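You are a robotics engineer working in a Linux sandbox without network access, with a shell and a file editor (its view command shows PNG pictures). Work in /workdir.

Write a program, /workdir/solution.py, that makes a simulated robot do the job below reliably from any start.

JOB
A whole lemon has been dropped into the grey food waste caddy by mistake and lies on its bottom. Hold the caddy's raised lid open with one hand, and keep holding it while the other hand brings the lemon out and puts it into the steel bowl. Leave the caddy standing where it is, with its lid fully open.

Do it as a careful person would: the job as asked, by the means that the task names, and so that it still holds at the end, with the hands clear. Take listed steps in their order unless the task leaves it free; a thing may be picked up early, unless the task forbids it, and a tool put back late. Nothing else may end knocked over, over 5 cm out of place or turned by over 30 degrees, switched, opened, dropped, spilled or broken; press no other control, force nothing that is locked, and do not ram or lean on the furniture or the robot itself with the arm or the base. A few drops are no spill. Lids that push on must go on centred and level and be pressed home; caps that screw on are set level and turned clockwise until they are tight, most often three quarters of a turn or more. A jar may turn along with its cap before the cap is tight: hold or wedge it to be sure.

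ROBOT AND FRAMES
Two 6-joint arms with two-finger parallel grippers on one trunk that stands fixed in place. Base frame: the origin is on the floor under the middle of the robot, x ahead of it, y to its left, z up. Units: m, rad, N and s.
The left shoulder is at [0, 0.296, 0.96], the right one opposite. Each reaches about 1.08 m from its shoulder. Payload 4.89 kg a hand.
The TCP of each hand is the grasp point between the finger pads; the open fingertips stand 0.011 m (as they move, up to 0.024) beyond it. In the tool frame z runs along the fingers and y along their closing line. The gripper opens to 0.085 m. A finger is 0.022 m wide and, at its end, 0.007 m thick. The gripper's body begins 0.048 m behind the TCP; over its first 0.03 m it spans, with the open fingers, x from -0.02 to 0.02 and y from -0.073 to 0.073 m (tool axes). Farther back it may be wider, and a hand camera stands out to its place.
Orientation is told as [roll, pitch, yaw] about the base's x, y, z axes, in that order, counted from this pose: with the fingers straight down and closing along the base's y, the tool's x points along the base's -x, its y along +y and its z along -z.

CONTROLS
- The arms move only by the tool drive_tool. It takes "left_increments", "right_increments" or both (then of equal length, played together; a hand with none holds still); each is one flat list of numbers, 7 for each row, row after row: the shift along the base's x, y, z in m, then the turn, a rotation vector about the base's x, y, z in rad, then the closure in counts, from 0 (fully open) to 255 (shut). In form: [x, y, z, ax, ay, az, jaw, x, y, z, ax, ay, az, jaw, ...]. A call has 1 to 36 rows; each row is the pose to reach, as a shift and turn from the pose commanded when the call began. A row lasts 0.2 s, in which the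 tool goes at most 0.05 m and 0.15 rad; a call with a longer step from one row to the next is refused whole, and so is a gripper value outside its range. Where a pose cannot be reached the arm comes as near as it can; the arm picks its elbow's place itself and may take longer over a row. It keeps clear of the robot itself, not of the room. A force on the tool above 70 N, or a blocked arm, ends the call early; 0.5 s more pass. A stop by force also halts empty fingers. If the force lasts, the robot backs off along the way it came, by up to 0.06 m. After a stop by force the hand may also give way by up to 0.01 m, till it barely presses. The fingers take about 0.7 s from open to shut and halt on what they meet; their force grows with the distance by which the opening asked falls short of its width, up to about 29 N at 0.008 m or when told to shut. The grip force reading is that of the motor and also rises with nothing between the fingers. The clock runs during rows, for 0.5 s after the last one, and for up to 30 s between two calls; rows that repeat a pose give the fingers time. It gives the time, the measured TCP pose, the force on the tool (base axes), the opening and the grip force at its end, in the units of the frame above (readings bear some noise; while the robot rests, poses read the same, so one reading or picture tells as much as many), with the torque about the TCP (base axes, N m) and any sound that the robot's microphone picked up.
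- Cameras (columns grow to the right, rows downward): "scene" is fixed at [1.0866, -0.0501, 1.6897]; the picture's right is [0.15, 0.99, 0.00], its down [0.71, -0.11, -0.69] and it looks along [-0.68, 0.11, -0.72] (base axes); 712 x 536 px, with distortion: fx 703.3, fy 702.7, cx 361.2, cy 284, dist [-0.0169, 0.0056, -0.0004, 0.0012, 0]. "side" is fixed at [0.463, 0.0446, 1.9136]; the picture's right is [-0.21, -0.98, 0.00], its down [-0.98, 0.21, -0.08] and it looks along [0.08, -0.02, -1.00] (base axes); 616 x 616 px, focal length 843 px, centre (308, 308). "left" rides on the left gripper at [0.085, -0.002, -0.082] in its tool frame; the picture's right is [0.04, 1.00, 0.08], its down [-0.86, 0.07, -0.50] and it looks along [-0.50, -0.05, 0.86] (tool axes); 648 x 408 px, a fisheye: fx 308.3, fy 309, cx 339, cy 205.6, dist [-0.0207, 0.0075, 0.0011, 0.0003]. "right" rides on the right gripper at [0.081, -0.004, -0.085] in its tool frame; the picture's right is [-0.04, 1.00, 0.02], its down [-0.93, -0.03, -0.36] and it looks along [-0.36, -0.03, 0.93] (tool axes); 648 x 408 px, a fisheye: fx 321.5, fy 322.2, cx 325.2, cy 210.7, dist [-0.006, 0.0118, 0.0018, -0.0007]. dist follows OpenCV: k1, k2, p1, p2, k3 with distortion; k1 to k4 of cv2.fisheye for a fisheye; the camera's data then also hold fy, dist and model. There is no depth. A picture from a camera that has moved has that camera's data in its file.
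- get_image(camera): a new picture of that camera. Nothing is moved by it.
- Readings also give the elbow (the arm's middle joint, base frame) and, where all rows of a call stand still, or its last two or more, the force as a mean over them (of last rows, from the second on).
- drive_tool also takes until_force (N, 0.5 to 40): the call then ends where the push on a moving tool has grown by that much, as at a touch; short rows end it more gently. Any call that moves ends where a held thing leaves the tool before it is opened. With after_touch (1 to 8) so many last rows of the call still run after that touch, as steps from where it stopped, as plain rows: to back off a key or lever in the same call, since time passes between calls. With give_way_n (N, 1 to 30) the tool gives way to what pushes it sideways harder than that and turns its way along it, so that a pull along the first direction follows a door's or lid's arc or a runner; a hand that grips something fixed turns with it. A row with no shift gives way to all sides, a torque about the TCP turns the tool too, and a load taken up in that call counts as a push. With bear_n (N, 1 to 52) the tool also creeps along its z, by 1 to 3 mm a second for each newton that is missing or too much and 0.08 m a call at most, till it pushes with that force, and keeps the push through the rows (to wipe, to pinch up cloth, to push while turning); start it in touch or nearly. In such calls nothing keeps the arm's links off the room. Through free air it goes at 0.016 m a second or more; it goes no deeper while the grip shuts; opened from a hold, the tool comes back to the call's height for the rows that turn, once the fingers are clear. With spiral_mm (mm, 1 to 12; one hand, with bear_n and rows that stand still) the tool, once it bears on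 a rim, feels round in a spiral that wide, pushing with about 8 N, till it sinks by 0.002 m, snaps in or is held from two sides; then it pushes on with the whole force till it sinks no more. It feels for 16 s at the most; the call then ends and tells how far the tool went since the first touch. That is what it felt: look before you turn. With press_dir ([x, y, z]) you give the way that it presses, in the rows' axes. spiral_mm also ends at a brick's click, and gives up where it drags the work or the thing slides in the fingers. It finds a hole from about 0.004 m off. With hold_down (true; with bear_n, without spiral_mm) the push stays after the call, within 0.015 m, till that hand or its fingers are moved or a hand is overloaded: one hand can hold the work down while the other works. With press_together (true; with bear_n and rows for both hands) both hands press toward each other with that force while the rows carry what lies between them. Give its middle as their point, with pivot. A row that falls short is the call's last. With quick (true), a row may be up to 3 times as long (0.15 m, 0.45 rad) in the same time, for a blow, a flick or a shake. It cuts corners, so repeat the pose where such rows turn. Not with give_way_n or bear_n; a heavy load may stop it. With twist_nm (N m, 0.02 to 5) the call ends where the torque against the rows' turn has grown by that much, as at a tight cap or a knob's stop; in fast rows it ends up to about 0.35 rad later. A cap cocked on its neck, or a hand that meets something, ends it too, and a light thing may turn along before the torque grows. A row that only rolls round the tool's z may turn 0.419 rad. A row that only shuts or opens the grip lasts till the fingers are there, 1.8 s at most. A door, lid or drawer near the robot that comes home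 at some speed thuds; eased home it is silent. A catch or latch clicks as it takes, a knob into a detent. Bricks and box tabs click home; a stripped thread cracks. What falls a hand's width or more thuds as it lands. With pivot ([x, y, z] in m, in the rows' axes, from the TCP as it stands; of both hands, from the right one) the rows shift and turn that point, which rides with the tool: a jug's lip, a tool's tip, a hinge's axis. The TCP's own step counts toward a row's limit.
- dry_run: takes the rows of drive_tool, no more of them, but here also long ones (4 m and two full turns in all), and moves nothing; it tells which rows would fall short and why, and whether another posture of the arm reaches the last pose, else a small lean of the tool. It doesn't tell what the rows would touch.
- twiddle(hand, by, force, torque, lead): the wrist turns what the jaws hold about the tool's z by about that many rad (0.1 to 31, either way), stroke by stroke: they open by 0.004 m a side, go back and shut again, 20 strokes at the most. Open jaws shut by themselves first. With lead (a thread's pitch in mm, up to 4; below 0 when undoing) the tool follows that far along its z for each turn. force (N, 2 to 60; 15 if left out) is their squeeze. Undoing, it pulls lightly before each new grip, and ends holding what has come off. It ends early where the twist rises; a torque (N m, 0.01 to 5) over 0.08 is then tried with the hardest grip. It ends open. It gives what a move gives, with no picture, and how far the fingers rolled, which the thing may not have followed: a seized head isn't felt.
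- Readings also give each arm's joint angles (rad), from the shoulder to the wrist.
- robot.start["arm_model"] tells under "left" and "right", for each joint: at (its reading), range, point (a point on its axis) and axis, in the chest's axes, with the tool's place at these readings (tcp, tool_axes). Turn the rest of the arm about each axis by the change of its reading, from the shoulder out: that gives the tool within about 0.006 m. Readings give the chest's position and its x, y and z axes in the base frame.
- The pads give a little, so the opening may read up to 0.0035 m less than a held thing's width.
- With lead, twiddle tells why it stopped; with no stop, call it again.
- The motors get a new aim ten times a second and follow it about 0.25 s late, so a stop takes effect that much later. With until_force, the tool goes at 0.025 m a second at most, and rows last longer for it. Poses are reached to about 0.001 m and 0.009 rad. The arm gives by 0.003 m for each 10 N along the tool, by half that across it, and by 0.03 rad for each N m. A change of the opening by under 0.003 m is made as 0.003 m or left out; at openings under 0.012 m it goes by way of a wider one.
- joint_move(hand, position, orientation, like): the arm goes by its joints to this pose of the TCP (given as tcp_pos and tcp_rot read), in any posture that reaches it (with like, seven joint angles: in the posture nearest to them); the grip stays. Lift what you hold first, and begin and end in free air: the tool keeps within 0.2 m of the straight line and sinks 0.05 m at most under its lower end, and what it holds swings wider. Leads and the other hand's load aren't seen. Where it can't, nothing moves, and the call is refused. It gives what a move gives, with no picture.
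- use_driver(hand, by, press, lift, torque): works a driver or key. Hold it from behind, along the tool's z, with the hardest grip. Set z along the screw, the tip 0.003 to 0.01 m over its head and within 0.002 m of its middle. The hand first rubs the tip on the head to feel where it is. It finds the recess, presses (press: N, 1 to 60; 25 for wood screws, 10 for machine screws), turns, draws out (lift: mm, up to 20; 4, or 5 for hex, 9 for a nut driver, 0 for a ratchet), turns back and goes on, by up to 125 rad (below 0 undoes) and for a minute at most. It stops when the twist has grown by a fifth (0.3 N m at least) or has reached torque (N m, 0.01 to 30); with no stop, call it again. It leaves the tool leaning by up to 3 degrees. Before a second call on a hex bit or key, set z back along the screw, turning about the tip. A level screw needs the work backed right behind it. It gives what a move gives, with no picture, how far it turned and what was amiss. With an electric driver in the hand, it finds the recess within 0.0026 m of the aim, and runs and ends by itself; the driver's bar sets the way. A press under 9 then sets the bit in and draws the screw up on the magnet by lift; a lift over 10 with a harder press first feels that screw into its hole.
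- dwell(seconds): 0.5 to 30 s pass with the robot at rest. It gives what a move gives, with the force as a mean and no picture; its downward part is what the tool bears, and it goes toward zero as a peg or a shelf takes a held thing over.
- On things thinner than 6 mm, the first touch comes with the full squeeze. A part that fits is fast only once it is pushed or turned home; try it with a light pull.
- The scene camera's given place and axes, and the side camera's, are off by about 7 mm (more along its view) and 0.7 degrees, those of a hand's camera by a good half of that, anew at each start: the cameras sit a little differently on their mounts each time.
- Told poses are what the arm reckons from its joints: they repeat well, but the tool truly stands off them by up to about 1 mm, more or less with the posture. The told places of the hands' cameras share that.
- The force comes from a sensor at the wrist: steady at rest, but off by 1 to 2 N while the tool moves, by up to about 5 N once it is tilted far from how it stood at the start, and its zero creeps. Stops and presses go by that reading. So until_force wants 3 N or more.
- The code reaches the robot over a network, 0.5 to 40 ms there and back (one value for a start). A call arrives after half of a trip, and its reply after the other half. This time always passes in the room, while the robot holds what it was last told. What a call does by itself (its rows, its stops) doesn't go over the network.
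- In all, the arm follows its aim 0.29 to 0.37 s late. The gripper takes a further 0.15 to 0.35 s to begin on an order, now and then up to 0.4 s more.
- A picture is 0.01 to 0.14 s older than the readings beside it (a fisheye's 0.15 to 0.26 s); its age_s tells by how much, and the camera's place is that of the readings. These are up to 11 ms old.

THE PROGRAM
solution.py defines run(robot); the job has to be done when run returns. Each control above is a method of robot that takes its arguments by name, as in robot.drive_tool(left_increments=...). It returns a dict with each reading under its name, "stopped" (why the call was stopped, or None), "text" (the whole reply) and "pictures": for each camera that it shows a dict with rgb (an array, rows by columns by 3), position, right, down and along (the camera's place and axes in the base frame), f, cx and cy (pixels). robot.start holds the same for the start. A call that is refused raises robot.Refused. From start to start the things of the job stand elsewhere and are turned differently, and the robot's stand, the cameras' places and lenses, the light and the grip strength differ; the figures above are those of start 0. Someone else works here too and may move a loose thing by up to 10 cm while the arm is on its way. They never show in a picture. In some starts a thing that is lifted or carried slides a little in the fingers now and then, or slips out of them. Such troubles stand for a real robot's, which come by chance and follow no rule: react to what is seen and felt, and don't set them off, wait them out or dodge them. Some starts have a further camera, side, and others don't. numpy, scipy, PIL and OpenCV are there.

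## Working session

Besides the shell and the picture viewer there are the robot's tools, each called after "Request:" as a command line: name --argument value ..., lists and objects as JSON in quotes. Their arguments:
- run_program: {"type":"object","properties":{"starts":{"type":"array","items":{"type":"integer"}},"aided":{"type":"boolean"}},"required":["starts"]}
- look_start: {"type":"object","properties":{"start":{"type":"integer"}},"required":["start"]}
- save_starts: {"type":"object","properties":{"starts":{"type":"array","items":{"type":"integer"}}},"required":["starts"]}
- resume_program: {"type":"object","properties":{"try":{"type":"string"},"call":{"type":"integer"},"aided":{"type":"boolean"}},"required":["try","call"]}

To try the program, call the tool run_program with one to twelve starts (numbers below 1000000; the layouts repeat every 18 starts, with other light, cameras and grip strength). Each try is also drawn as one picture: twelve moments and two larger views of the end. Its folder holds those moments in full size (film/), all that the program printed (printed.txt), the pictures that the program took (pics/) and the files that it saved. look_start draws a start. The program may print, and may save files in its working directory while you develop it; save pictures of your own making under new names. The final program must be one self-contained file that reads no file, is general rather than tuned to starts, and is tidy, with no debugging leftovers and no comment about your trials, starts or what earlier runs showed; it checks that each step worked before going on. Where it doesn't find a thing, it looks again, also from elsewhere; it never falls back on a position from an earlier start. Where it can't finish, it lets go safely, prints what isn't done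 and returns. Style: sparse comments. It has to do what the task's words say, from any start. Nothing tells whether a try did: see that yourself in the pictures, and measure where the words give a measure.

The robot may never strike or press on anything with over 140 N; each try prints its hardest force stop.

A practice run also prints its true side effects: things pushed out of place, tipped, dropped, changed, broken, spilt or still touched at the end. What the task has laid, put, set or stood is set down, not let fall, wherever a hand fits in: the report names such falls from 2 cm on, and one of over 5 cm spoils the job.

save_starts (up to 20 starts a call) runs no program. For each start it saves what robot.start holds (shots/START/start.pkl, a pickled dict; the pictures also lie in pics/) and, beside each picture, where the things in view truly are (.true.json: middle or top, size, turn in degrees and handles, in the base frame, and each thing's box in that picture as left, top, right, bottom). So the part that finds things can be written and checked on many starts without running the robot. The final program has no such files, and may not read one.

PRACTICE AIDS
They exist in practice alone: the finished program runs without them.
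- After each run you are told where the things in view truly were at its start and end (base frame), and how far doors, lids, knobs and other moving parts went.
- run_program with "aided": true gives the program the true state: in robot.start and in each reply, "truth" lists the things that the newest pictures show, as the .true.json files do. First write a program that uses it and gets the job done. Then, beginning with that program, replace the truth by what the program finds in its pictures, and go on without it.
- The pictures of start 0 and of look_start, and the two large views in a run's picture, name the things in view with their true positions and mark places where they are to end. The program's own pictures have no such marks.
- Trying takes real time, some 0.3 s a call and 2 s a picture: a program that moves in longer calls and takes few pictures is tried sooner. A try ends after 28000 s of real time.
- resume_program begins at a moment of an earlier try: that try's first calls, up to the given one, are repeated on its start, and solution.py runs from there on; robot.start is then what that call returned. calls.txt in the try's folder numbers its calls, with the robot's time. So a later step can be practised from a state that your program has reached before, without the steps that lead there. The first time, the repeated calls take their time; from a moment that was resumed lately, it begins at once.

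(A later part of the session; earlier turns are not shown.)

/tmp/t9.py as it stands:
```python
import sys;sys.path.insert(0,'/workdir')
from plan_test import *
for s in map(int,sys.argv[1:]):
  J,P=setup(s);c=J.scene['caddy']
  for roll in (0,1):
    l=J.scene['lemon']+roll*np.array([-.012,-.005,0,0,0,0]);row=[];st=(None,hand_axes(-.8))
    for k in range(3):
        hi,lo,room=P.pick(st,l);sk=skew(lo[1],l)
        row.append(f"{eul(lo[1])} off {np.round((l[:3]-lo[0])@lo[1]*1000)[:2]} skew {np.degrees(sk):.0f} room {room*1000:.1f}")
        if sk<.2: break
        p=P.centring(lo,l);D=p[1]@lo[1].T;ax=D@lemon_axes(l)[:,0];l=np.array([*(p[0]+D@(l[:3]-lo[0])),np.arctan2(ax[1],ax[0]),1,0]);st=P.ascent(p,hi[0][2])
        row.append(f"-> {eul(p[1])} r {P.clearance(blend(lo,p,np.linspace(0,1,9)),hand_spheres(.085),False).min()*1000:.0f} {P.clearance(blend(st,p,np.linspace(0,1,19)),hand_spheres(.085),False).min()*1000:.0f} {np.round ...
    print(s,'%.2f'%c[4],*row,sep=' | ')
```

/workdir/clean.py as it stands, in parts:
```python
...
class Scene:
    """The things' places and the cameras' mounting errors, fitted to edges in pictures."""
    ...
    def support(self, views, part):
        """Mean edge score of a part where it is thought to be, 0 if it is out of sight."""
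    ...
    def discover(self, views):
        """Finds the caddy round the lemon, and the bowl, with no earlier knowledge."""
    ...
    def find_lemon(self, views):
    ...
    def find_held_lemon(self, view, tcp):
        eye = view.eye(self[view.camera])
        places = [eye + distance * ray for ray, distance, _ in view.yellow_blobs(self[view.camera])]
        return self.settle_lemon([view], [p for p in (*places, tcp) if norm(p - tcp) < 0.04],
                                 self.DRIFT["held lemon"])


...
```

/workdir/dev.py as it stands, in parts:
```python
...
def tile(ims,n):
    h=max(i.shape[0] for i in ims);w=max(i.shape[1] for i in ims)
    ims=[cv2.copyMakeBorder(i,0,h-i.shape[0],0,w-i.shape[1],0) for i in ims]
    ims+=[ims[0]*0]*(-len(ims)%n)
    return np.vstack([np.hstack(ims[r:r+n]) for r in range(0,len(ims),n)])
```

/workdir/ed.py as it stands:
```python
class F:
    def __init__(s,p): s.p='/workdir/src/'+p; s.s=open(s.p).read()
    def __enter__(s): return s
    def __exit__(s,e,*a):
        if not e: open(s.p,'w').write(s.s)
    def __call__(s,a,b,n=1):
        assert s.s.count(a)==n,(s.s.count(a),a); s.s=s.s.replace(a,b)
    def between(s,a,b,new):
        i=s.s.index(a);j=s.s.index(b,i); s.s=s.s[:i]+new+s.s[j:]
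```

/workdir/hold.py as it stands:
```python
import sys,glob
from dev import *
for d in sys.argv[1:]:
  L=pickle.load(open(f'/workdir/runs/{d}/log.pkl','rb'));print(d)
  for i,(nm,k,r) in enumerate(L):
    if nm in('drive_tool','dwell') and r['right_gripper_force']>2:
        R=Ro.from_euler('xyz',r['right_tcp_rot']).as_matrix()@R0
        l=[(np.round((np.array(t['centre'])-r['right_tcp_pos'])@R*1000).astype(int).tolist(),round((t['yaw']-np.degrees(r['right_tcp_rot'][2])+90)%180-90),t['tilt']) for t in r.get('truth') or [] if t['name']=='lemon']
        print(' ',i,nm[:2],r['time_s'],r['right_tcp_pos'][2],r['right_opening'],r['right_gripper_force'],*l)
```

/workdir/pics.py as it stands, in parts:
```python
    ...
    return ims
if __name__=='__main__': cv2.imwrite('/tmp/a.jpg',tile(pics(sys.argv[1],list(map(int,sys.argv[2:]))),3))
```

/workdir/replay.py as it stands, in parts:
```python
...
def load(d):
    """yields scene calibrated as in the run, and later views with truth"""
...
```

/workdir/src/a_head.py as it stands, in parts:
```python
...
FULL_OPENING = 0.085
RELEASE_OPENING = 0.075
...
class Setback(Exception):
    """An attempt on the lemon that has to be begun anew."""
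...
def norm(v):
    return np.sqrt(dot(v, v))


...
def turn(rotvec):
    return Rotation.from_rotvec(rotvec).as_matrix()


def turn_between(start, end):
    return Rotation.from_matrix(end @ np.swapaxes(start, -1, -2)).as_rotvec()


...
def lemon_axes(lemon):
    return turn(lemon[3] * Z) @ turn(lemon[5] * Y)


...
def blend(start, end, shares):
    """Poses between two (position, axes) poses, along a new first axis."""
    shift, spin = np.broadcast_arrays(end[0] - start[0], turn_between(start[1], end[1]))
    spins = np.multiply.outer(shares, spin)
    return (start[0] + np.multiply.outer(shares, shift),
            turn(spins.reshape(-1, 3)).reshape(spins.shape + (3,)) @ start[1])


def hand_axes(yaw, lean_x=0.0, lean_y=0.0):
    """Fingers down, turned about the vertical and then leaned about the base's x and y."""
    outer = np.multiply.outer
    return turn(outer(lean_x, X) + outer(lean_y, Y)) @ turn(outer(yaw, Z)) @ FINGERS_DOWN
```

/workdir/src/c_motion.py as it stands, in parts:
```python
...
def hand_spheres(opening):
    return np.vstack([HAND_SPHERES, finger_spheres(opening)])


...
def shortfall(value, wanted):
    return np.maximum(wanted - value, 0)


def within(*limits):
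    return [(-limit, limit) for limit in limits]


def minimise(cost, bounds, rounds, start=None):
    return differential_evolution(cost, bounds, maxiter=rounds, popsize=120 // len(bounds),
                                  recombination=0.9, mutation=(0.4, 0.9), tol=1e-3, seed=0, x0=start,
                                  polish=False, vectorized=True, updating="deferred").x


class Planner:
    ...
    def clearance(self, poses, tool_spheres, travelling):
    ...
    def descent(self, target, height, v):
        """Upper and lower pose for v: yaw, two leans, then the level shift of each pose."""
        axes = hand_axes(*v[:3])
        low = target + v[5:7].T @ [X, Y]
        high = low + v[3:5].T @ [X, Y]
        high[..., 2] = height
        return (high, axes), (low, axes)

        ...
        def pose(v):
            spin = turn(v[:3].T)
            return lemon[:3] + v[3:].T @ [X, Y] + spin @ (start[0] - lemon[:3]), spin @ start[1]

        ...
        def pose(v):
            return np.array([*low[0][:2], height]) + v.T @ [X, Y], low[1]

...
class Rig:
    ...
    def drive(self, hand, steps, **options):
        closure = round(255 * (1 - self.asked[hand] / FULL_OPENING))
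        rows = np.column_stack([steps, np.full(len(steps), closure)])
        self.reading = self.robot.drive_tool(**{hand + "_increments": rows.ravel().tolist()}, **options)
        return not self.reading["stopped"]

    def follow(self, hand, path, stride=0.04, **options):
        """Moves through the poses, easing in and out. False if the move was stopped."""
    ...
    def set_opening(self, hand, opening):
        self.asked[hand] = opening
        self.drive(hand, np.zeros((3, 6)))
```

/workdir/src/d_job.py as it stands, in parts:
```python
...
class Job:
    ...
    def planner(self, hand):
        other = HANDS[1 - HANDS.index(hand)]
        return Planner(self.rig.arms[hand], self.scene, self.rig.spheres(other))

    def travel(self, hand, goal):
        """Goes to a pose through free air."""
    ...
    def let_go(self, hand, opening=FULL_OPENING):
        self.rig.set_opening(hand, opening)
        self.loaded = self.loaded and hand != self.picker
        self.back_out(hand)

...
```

```bash
cd /workdir && python3 - <<'E'
from ed import F
with F('c_motion.py') as f:
    f.between('    def centring','    def place','''    def relaying(self, start, lemon, opening, height):
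        """Upper and lower pose that lay a gripped lemon along the caddy's middle and leave it."""
        hand = hand_spheres(opening)
        across = turn(self.caddy[3] * Z) @ Y

        def poses(v):
            spin = turn(v[:3].T)
            return descent(lemon[:3] + spin @ (start[0] - lemon[:3]), spin @ start[1], height, v[3:])

        def cost(v):
            high, low = poses(v)
            room = np.concatenate([self.clearance(blend(low, end, np.linspace(0, 0.8, 6)), hand, False)
                                   for end in (start, high)])
            crosswise = np.arcsin(np.abs(turn(v[:3].T) @ lemon_axes(lemon)[:, 0] @ across).clip(0, 1))
            return (20 * shortfall(room.min(axis=0), 0.003) + 3 * shortfall(room, 0.008).mean(axis=0)
                    + norm(lemon[:2] + v[5:].T - self.caddy[:2]) + 0.05 * shortfall(0.7, crosswise)
                    + 0.02 * norm(v[:2].T) + 0.01 * v[2] ** 2 + 0.1 * norm(v[3:5].T))

        return poses(minimise(cost, within(0.3, 0.3, 1.0, 0.06, 0.06, 0.07, 0.07), 80, np.zeros(7)))

''')
    f.between('    def descent','    def pick','')
    f('''class Planner:''','''def descent(target, axes, height, shifts):
    """Upper and lower pose: two level shifts, of the upper from the lower and that from target."""
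    low = target + shifts[2:].T @ [X, Y]
    high = low + shifts[:2].T @ [X, Y]
    high[..., 2] = height
    return (high, axes), (low, axes)


class Planner:''')
    f('''        def gaps(v):
            ends = self.descent(middle, height, v)
''','''        def poses(v):
            return descent(middle, hand_axes(*v[:3]), height, v[3:])

        def gaps(v):
            ends = poses(v)
''')
    f('*self.descent(middle, height, best), gaps','*poses(best), gaps')
    f('''            return self.descent(middle - hand_axes(*v[:3]) @ offset, height, v)''','''            axes = hand_axes(*v[:3])
            return descent(middle - axes @ offset, axes, height, v[3:])''')
    f.between('        limits = within(0.5','        return *poses(best), gaps','''        def search(sectors):
            limits = within(0.5, 0.5, 0.07, 0.07, 0.018, 0.018)
            return [minimise(cost, [yaws, *limits], 50, [np.mean(yaws), *np.zeros(6)]) for yaws in sectors]

        square = lemon[3] % np.pi - np.array([0, np.pi])
        found = search([(yaw - 0.15, yaw + 0.15) for yaw in square if abs(yaw) < 2.6])
        if min(map(cost, found)) > 6:
            found += search([(-2.6, -1.5), (-1.7, 0.0), (0.0, 1.7), (1.5, 2.6)])
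        best = min(found, key=cost)
''')
with F('a_head.py') as f:
    f('np.broadcast_arrays(end[0] - start[0], turn_between(start[1], end[1]))','end[0] - start[0], turn_between(start[1], end[1])')
with F('d_job.py') as f:
    f.between('''                planner = self.planner(hand)''','''            raise Setback("the lemon needs''','''                self.relay_lemon(lemon)
''')
    f('''    def pick_lemon''','''    def relay_lemon(self, lemon):
        rig, hand = self.rig, self.picker
        opening = np.clip(rig.opening(hand) + 0.012, RELEASE_OPENING, FULL_OPENING)
        high, low = self.planner(hand).relaying(rig.pose(hand), lemon, opening, self.grasp[0][0][2])
        if rig.follow(hand, [(low[0] + 0.002 * Z, low[1])], 0.01, until_force=10):
            self.way_out[hand] = high
        else:
            rig.follow(hand, [self.grasp[1]], 0.01, until_force=10)
        rig.set_opening(hand, opening)

    def pick_lemon''')
    f('''    def let_go(self, hand, opening=FULL_OPENING):
        self.rig.set_opening(hand, opening)
''','''    def let_go(self, hand):
        self.rig.set_opening(hand, max(self.rig.asked[hand], RELEASE_OPENING))
''')
    f('self.let_go(hand, RELEASE_OPENING)','self.let_go(hand)')
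    f('''        self.travel(hand, high)
        self.check_lemon''','''        self.travel(hand, high)
        rig.set_opening(hand, FULL_OPENING)
        self.check_lemon''')
with F('z_debug.py') as f: f('"centring", "ascent"','"relaying"')
with F('c_motion.py') as f:
    f('''        self.asked[hand] = opening
        self.drive(hand, np.zeros((3, 6)))''','''        if opening != self.asked[hand]:
            self.asked[hand] = opening
            self.drive(hand, np.zeros((3, 6)))''')
E
./build.sh
sed -i 's/p=P.centring(lo,l);/st,p=P.relaying(lo,l,.075,hi[0][2]);/; s/;st=P.ascent(p,hi\[0\]\[2\])//' /tmp/t9.py
export OMP_NUM_THREADS=1; python3 /tmp/t9.py 0 8 6 > /tmp/o0 & python3 /tmp/t9.py 10 16 17 11 5 >/tmp/o1; wait; cat /tmp/o0 /tmp/o1
```

```text
0 | 0.92 | [-1. 11. 49.] off [-0. -0.] skew 39 room 11.0 | -> [ 2. 10. -1.] r -2 -2 [0. 0.] | [-0.  9. 46.] off [-0.  3.] skew 9 room 11.0
0 | 0.92 | [-0. 15. 49.] off [-0. -0.] skew 38 room 11.0 | -> [ 1. 15. -0.] r -2 -1 [-0. -0.] | [-0. 10. 46.] off [-0.  3.] skew 9 room 11.0
8 | 0.92 | [ -0.   8. -51.] off [-0. -3.] skew 37 room 10.3 | -> [ 2.  8. -9.] r -2 -1 [ 0. -0.] | [  0.   9. -49.] off [-0. -1.] skew 3 room 11.0
8 | 0.92 | [-1. 14. 53.] off [-0. -1.] skew 39 room 11.0 | -> [ 2. 13.  4.] r -2 -1 [-0. -0.] | [-0. 10. 50.] off [-0.  3.] skew 9 room 11.0
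6 | 0.94 | [  1.   7. -59.] off [-0.  0.] skew 36 room 11.0 | -> [-1.  7. -9.] r -2 0 [0. 0.] | [  0.   6. -52.] off [-0. -1.] skew 6 room 11.0
6 | 0.94 | [ -2.   6. -95.] off [-0. -2.] skew 0 room 5.3
10 | 0.95 | [ -0.   9. -96.] off [ 0. -0.] skew 0 room 6.2
10 | 0.95 | [ -1.   6. -96.] off [-0. -2.] skew 0 room 6.1
16 | 0.96 | [  0.   9. -91.] off [-0.  0.] skew 0 room 7.0
16 | 0.96 | [ -2.   6. -91.] off [-0. -3.] skew 1 room 6.9
17 | 0.97 | [  0.   9. -96.] off [ 0. -0.] skew 0 room 7.7
17 | 0.97 | [ -1.   6. -96.] off [ 0. -2.] skew 0 room 7.6
11 | 1.00 | [  0.   9. -88.] off [-0. -0.] skew 0 room 9.6
11 | 1.00 | [ -2.   6. -88.] off [-0. -3.] skew 0 room 9.5
5 | 1.01 | [  0.   9. -96.] off [-0.  0.] skew 1 room 10.4
5 | 1.01 | [ -1.   5. -96.] off [-0. -2.] skew 1 room 10.3
```

Request:
run_program --starts '[8,6,0,10]' --aided true

```text
start 8: the program ran to its end; ended at 210 s after 107 calls; force stops 0; side effects: none; picture: runs/017_start8/film.png
truly, at the start (base frame, m): food waste caddy lid middle [0.618, -0.029, 1.104], turned to 108.0 degrees (shut 0.0, open 108.0); lemon middle [0.622, -0.15, 0.876], turned -88.0 degrees; steel scraps bowl middle [0.537, 0.156, 0.88], turned -78.0 degrees; food waste caddy handle middle [0.619, -0.063, 0.987], turned to -94.0 degrees (shut -94.0, open 94.0); food waste caddy middle [0.622, -0.15, 0.931], turned 2.0 degrees
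truly, at the end (base frame, m): food waste caddy lid middle [0.618, -0.028, 1.104], turned to 108.0 degrees (shut 0.0, open 108.0); lemon middle [0.55, 0.142, 0.876], turned -32.0 degrees; steel scraps bowl middle [0.537, 0.156, 0.88], turned -78.0 degrees; food waste caddy handle middle [0.619, -0.062, 0.987], turned to -94.0 degrees (shut -94.0, open 94.0); food waste caddy middle [0.622, -0.15, 0.931], turned 2.0 degrees
truly, parts that move: food waste caddy lid turns from 0 (shut) to 108 (open) degrees: 108 at the start, 107.1 to 108 on the way, 108 at the end; food waste caddy handle turns from -94 (shut) to 94 (open) degrees: -94 at the start, -94 to -94 on the way, -94 at the end
Looking again: the lemon needs a squarer grip
Looking again: the lemon has moved

start 6: the program ran to its end; ended at 167 s after 75 calls; force stops 0; side effects: none; picture: runs/017_start6/film.png
truly, at the start (base frame, m): food waste caddy lid middle [0.636, -0.087, 1.103], turned to 108.0 degrees (shut 0.0, open 108.0); lemon middle [0.625, -0.211, 0.87], turned -95.0 degrees; steel scraps bowl middle [0.585, 0.098, 0.873], turned -168.0 degrees; food waste caddy handle middle [0.633, -0.122, 0.983], turned to -94.0 degrees (shut -94.0, open 94.0)
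truly, at the end (base frame, m): food waste caddy lid middle [0.637, -0.085, 1.103], turned to 108.0 degrees (shut 0.0, open 108.0); lemon middle [0.595, 0.092, 0.87], turned -32.0 degrees; steel scraps bowl middle [0.585, 0.098, 0.873], turned -168.0 degrees; food waste caddy handle middle [0.634, -0.12, 0.983], turned to -94.0 degrees (shut -94.0, open 94.0)
truly, parts that move: food waste caddy lid turns from 0 (shut) to 108 (open) degrees: 108 at the start, 107.2 to 108 on the way, 108 at the end; food waste caddy handle turns from -94 (shut) to 94 (open) degrees: -94 at the start, -94 to -94 on the way, -94 at the end
Looking again: the lemon has moved

start 0: the program ran to its end; ended at 188 s after 96 calls; force stops 0; side effects: none; picture: runs/017_start0/film.png
truly, at the start (base frame, m): food waste caddy lid middle [0.645, -0.046, 1.098], turned to 108.0 degrees (shut 0.0, open 108.0); lemon middle [0.64, -0.167, 0.871], turned -92.0 degrees; steel scraps bowl middle [0.616, 0.217, 0.875], turned 7.0 degrees; food waste caddy handle middle [0.644, -0.08, 0.982], turned to -94.0 degrees (shut -94.0, open 94.0)
truly, at the end (base frame, m): food waste caddy lid middle [0.645, -0.045, 1.098], turned to 108.0 degrees (shut 0.0, open 108.0); lemon middle [0.624, 0.195, 0.872], turned -48.0 degrees; steel scraps bowl middle [0.617, 0.217, 0.875], turned 7.0 degrees; food waste caddy handle middle [0.644, -0.079, 0.982], turned to -94.0 degrees (shut -94.0, open 94.0)
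truly, parts that move: food waste caddy lid turns from 0 (shut) to 108 (open) degrees: 108 at the start, 107.6 to 108 on the way, 108 at the end; food waste caddy handle turns from -94 (shut) to 94 (open) degrees: -94 at the start, -94 to -94 on the way, -94 at the end
Looking again: the lemon needs a squarer grip

start 10: the program ran to its end; ended at 192 s after 88 calls; force stops 0; side effects: none; picture: runs/017_start10/film.png
truly, at the start (base frame, m): food waste caddy lid middle [0.616, -0.133, 1.101], turned to 108.0 degrees (shut 0.0, open 108.0); lemon middle [0.604, -0.257, 0.866], turned -96.0 degrees; steel scraps bowl middle [0.592, 0.238, 0.869], turned 141.0 degrees; food waste caddy handle middle [0.612, -0.168, 0.98], turned to -94.0 degrees (shut -94.0, open 94.0)
truly, at the end (base frame, m): food waste caddy lid middle [0.616, -0.132, 1.101], turned to 108.0 degrees (shut 0.0, open 108.0); lemon middle [0.587, 0.243, 0.866], turned -43.0 degrees; steel scraps bowl middle [0.592, 0.238, 0.869], turned 141.0 degrees; food waste caddy handle middle [0.612, -0.167, 0.98], turned to -94.0 degrees (shut -94.0, open 94.0)
truly, parts that move: food waste caddy lid turns from 0 (shut) to 108 (open) degrees: 108 at the start, 107.6 to 108 on the way, 108 at the end; food waste caddy handle turns from -94 (shut) to 94 (open) degrees: -94 at the start, -94 to -94 on the way, -94 at the end
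Looking again: the lemon needs a squarer grip
```

```bash
cd /workdir && python3 summ.py 017
```

```text
017_start0 t 188.4 caddy 1 bowl 1 lid (107.6, 108.0) L-B [  7. -22.  -3.] | 4,3,2/64/10N 6,0,5/55/10N max 14.9 | 82:lemon[7,-22,-3]
017_start6 t 167.0 caddy 2 bowl 0 lid (107.2, 108.0) L-B [10. -6. -3.] | 4,0,2/53/13N 6,0,4/52/12N max 13.4 | 26:lemon[-13,-6,0] 64:lemon[9,-10,-1]
017_start8 t 210.0 caddy 0 bowl 0 lid (107.1, 108.0) L-B [ 13. -14.  -4.] | 4,2,1/63/12N 4,-1,1/52/10N max 11.8 | 47:lemon[0,-9,0] 66:STOP row 3 (right hand): the held thing left the tool; the commanded pose is now the 96:lemon[9,-11,-2]
017_start10 t 192.0 caddy 0 bowl 0 lid (107.6, 108.0) L-B [-5.  5. -3.] | 5,3,0/63/7N 7,-1,2/55/10N max 13.7 |
```

```bash
cd /workdir && python3 hold.py 017_start8 017_start0 017_start10 | grep -v " dw "; grep -E "^(6[4-9]|7[0-3]) " runs/017_start8/log.txt | cut -c1-200
```

```text
017_start8
  35 dr 76.0 0.8763 0.0647 2.5 ([4, 2, 1], -36, 0)
  36 dr 77.6 0.8765 0.0635 7.5 ([5, 2, 1], -36, 1)
  37 dr 79.2 0.8767 0.0629 11.8 ([4, 2, 1], -36, 1)
  39 dr 86.0 0.8769 0.0623 11.2 ([4, 3, 1], -36, 5)
  67 dr 144.9 0.8756 0.0539 7.3 ([2, 0, 0], 7, 18)
  68 dr 146.5 0.8758 0.0531 11.3 ([2, 0, 0], 7, 18)
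  70 dr 150.6 1.0834 0.0531 11.5 ([2, 0, 0], 8, 18)
  77 dr 166.7 0.9876 0.0525 10.3 ([4, -1, 1], 7, 22)
  83 dr 172.2 0.9882 0.0525 10.3 ([4, 0, 1], 7, 22)
  89 dr 176.9 0.9876 0.0525 10.6 ([4, -1, 2], 8, 23)
  94 dr 183.9 0.8947 0.0525 10.2 ([4, -1, 1], 8, 22)
  95 dr 186.0 0.8811 0.0525 10.0 ([4, 0, 2], 8, 21)
017_start0
  35 dr 77.6 0.8718 0.0648 3.2 ([4, 3, 1], -36, 1)
  36 dr 79.3 0.8723 0.0636 9.6 ([4, 3, 2], -36, 1)
  37 dr 80.7 0.8725 0.0633 14.9 ([4, 3, 2], -36, 0)
  39 dr 87.4 0.8735 0.0627 14.1 ([4, 3, 2], -36, 3)
  59 dr 126.9 0.872 0.0561 5.8 ([5, 0, 2], 3, 1)
  60 dr 128.3 0.8722 0.0552 11.6 ([5, 0, 2], 3, 1)
  62 dr 132.4 1.0785 0.0552 10.9 ([5, -1, 2], 3, 1)
  69 dr 148.2 0.9835 0.0552 11.2 ([6, -1, 4], 1, 32)
  75 dr 153.3 0.9846 0.0552 10.6 ([5, 0, 4], 1, 33)
  80 dr 160.0 0.8984 0.0549 10.0 ([6, 0, 5], -2, 34)
  81 dr 162.4 0.882 0.0549 10.0 ([6, 0, 5], -1, 28)
017_start10
  35 dr 79.0 0.8654 0.0645 3.2 ([5, 3, 0], -35, 0)
  36 dr 80.5 0.8657 0.0633 7.0 ([5, 3, 0], -35, 0)
  37 dr 82.2 0.866 0.0624 13.7 ([5, 3, 1], -35, 0)
  39 dr 89.0 0.867 0.0621 12.1 ([4, 4, 0], -35, 2)
  59 dr 129.6 0.8659 0.0561 4.3 ([6, 0, 0], 7, 0)
  60 dr 131.0 0.8663 0.0552 10.3 ([6, 0, 1], 7, 0)
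  62 dr 135.2 1.0767 0.0549 10.0 ([6, 0, 1], 6, 0)
  69 dr 151.4 0.9833 0.0552 9.8 ([6, 0, 0], 4, 54)
  70 dr 154.9 0.976 0.0549 9.7 ([7, -1, 1], 7, 8)
  75 dr 161.9 0.8831 0.0549 9.6 ([7, -1, 2], 7, 8)
  76 dr 164.2 0.8682 0.0549 9.5 ([7, 0, 0], 8, 0)
64 140.1 right 3 [0.6242, -0.1565, 0.8752] jaw 75.0 0.0603 0.6 F [0.8, 0.2, 2.9] [0.1, -0.1, 0.3] 
65 141.3 right 3 [0.6241, -0.1565, 0.8752] jaw 84.0 0.0577 0.5 F [0.3, 0.8, 3.2] [-0.1, 0.0, 0.3] 
66 143.3 right 3 [0.6249, -0.1569, 0.8755] jaw 93.0 0.0557 0.7 F [0.3, 0.8, 3.1] [0.0, 0.4, 0.2] stopped in row 3 (right hand): the held thing left the tool; the commanded pose is now the measured one
67 144.9 right 3 [0.6246, -0.1567, 0.8756] jaw 102.0 0.0539 7.3 F [0.4, 0.9, 3.3] [-0.5, -0.6, 1.4] 
68 146.5 right 3 [0.6247, -0.1567, 0.8758] jaw 111.0 0.0531 11.3 F [0.7, 0.8, 3.2] [0.2, 0.0, 1.2] 
70 150.6 right 17 [0.6267, -0.1635, 1.0834] jaw 111.0 0.0531 11.5 F [0.3, 0.6, 2.8] [0.5, -0.1, -1.9] 
```

```bash
cd /workdir && cat > /tmp/c4.py <<'E'
import sys; sys.path.insert(0,'/workdir')
from replay import *
import os
ims=[];cache=[]
for d in sorted(glob.glob('/workdir/runs/00[78]_start*')+glob.glob('/workdir/runs/01[67]_start*')):
    d=os.path.basename(d);job,out=load(d);sc=job.scene;row=[];done=0
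    for i,v,T,pose,held,rd in out:
        inb=np.linalg.norm(np.subtract(T['lemon']['centre'],T['steel scraps bowl']['centre']))<.05
        if held and v.camera=='right' and pose[0][2]>.95 and i-done>1:
            ok=sc.find_held_lemon(v,pose[0]);done=i
        elif inb and not held and pose[0][1]>0: ok=sc.find_lemon([v])
        else: continue
        row.append(f"{'H' if held else v.camera[0]}{sc.support([v],'lemon'):.2f}/{np.linalg.norm(sc['lemon'][:3]-T['lemon']['centre'])*1000:.0f}" if ok else f"{'H' if held else v.camera[0]}NO")
        if not ok and v.camera=='right' and (d,held) not in cache: cache.append((d,held));ims+=[cv2.resize(v.rgb[...,::-1],(432,272)),cv2.resize(cv2.applyColorMap((v.yellow.clip(0,1)*255).astype(np.uint8),cv2.COLORMAP_JET),(432,272))]
    print(d,*row)
cv2.imwrite('/tmp/a.jpg',tile(ims[:16],4))
E
python3 /tmp/c4.py
```

```text
Traceback (most recent call last):
  File "/tmp/c4.py", line 6, in <module>
    d=os.path.basename(d);job,out=load(d);sc=job.scene;row=[];done=0
                                  ~~~~^^^
  File "/workdir/replay.py", line 9, in load
    job=S.Job(Fake(L[0][2]));rig,sc=job.rig,job.scene;out=[];T={};views=list(job.views);n0=len(views)
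                                                                             ^^^^^^^^^
AttributeError: 'Job' object has no attribute 'views'
```

View /tmp/a.jpg

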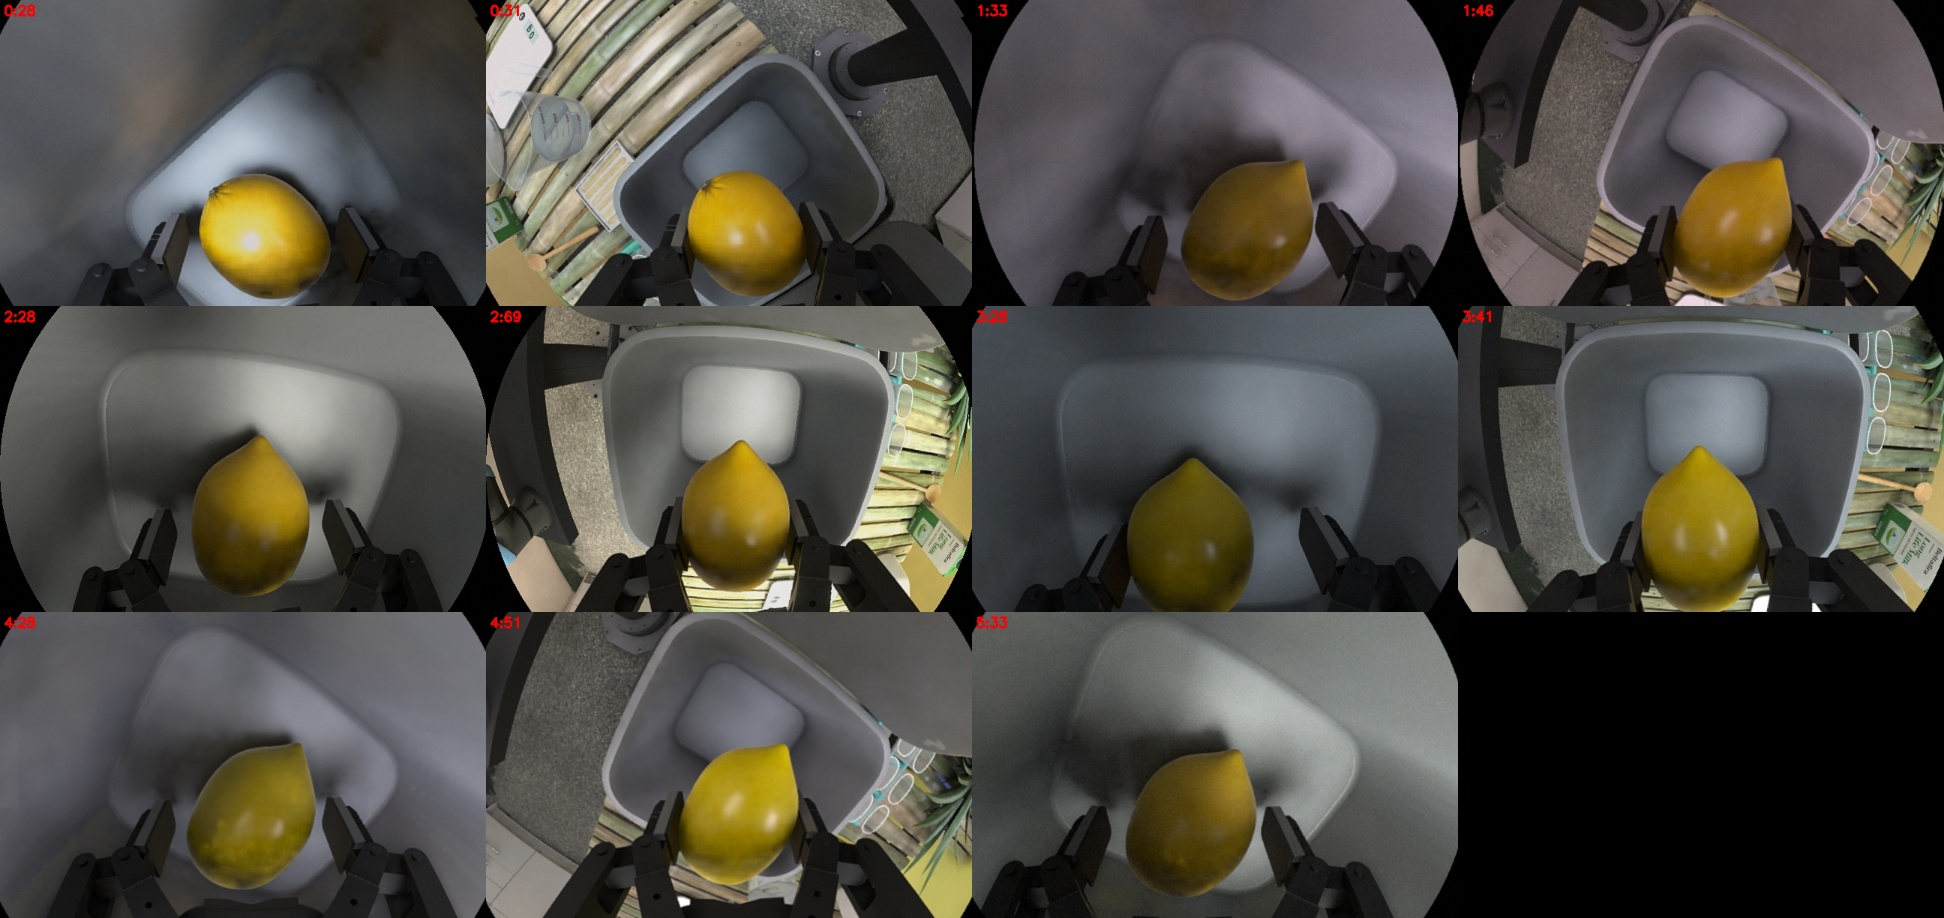

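```bash
cd /workdir && sed -i "s/views=list(job.views)/views=[rig.view(*e) for e in L[0][2]['pictures'].items()]/" replay.py && rm /tmp/a.jpg; python3 /tmp/c4.py
```

```text
007_start5 H0.73/1 H0.61/5 rNO l0.71/3 s0.88/4 sNO l0.72/3 rNO
008_start10 H0.80/7 H0.75/7 r0.78/4 l0.61/646 r0.77/3
008_start11 H0.77/3 H0.62/3 rNO lNO s0.84/5 sNO lNO rNO
008_start12 H0.73/5 H0.67/5 H0.66/4 rNO l0.85/4 s0.85/4 sNO l0.85/4 rNO
008_start13 H0.81/5 H0.80/3 rNO l0.89/4 s0.92/4 s0.94/4 l0.89/4 rNO
008_start14 H0.73/4 H0.80/1 rNO l0.79/3 s0.91/3 sNO l0.79/4 rNO
008_start15 H0.78/7 H0.61/14 H0.76/7 H0.62/17 H0.61/17 r0.79/4 l0.90/3 r0.79/3
008_start16 H0.79/3 H0.60/3 r0.63/1 lNO r0.63/1Traceback (most recent call last):
  File "/tmp/c4.py", line 6, in <module>
    d=os.path.basename(d);job,out=load(d);sc=job.scene;row=[];done=0
                                  ~~~~^^^
  File "/workdir/replay.py", line 20, in load
    if len(views)==n0+2: assert sc.discover(views)
                                ~~~~~~~~~~~^^^^^^^
AssertionError
```

```bash
cd /workdir && python3 - <<'E'
s=open('replay.py').read()
s=s.replace("if len(views)==n0+2: assert sc.discover(views)","if len(views)==n0+2 and not sc.discover(views): views=[];n0=len(rig.fixed_cameras);sc=job.scene=S.Scene(L[0][2]['pictures'])")
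open('replay.py','w').write(s)
E
grep -v TRUE runs/008_start17/log.txt | head -12 | cut -c1-200; python3 /tmp/c4.py | tail -n +9
```

```text
1 3.4 left 13 [0.58, 0.2006, 1.3396] jaw 0.0 0.0851 F [-0.4, -0.3, 0.0] [0.0, 0.1, -0.3] 
2 6.4 right 12 [0.5807, -0.2, 1.3394] jaw 0.0 0.0851 F [-0.3, -0.3, -0.2] [-0.1, 0.3, -0.2] 
  calibrate 0.5s -> None lemon [0.6142, -0.2445, 0.9007, 0.0, 1.0, 0.0] caddy [0.6206, -0.2433, 0.8386, -0.1113, 0.9695, 1.8923]
  settle 0.2s -> False lemon [0.6142, -0.2445, 0.9007, 0.0, 1.0, 0.0] scene:0.19 right:0.25 left:0.00 side:0.44 left:0.00 right:0.56
5 12.1 left 7 [0.6556, 0.17, 1.3388] jaw 0.0 0.0851 F [-0.3, 0.0, -0.1] [0.0, 0.3, 0.1] 
6 13.8 right 7 [0.6555, -0.1697, 1.339] jaw 0.0 0.0851 F [0.2, -0.1, -0.1] [0.0, 0.2, -0.2] 
  calibrate 0.3s -> None lemon [0.617, -0.2428, 0.9064, 0.0, 1.0, 0.0] caddy [0.6201, -0.243, 0.8427, -0.1128, 0.9663, 1.8905]
  settle 0.1s -> True lemon [0.6232, -0.2448, 0.9064, 1.4191, 1.0, -0.0] left:0.00 right:0.80 scene:0.37 side:0.94
  settle 0.1s -> True bowl [0.6012, 0.155, 0.8414, 0.9911] left:0.96 right:0.92 scene:0.76 side:0.98
  route 0.0s -> (([0.4768, -0.113, 1.2317] R[0, -34, 0])) 
11 20.4 left 15 [0.4766, -0.1135, 1.2324] jaw 0.0 0.0851 F [0.6, -0.4, 0.4] [-0.1, -0.1, -0.1] 
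  route 0.0s -> (([0.6126, 0.057, 1.2967] R[0, 0, 0])) 
008_start17 H0.73/6 H0.73/2 H0.66/2 rNO l0.88/3 s0.84/6 s0.88/4 l0.86/4 rNO
008_start6 H0.92/11 H0.90/12 r0.83/1 l0.83/4 r0.84/1
008_start7 H0.69/5 H0.73/3 r0.82/4 lNO r0.82/4
008_start8 H0.90/4 H0.68/5
008_start9 H0.62/21 HNO HNO r0.63/4 l0.87/8 r0.61/3
016_start6 H0.82/4 H0.77/2 H0.60/15 H0.64/15 r0.73/4 l0.85/2 r0.72/5
016_start8 H0.76/3 r0.69/3 l0.86/3 r0.70/3
017_start0 H0.83/3 H0.65/8 H0.66/6 rNO l0.90/3 s0.91/2 sNO l0.89/3 rNO
017_start10 H0.81/3 H0.76/4 r0.76/5 l0.59/652 r0.76/5
017_start6 H0.82/4 H0.77/3 r0.81/4 l0.86/2 r0.80/4
017_start8 H0.83/1 H0.61/10 H0.62/7 H0.72/2 r0.70/4 l0.86/4 r0.70/5
```

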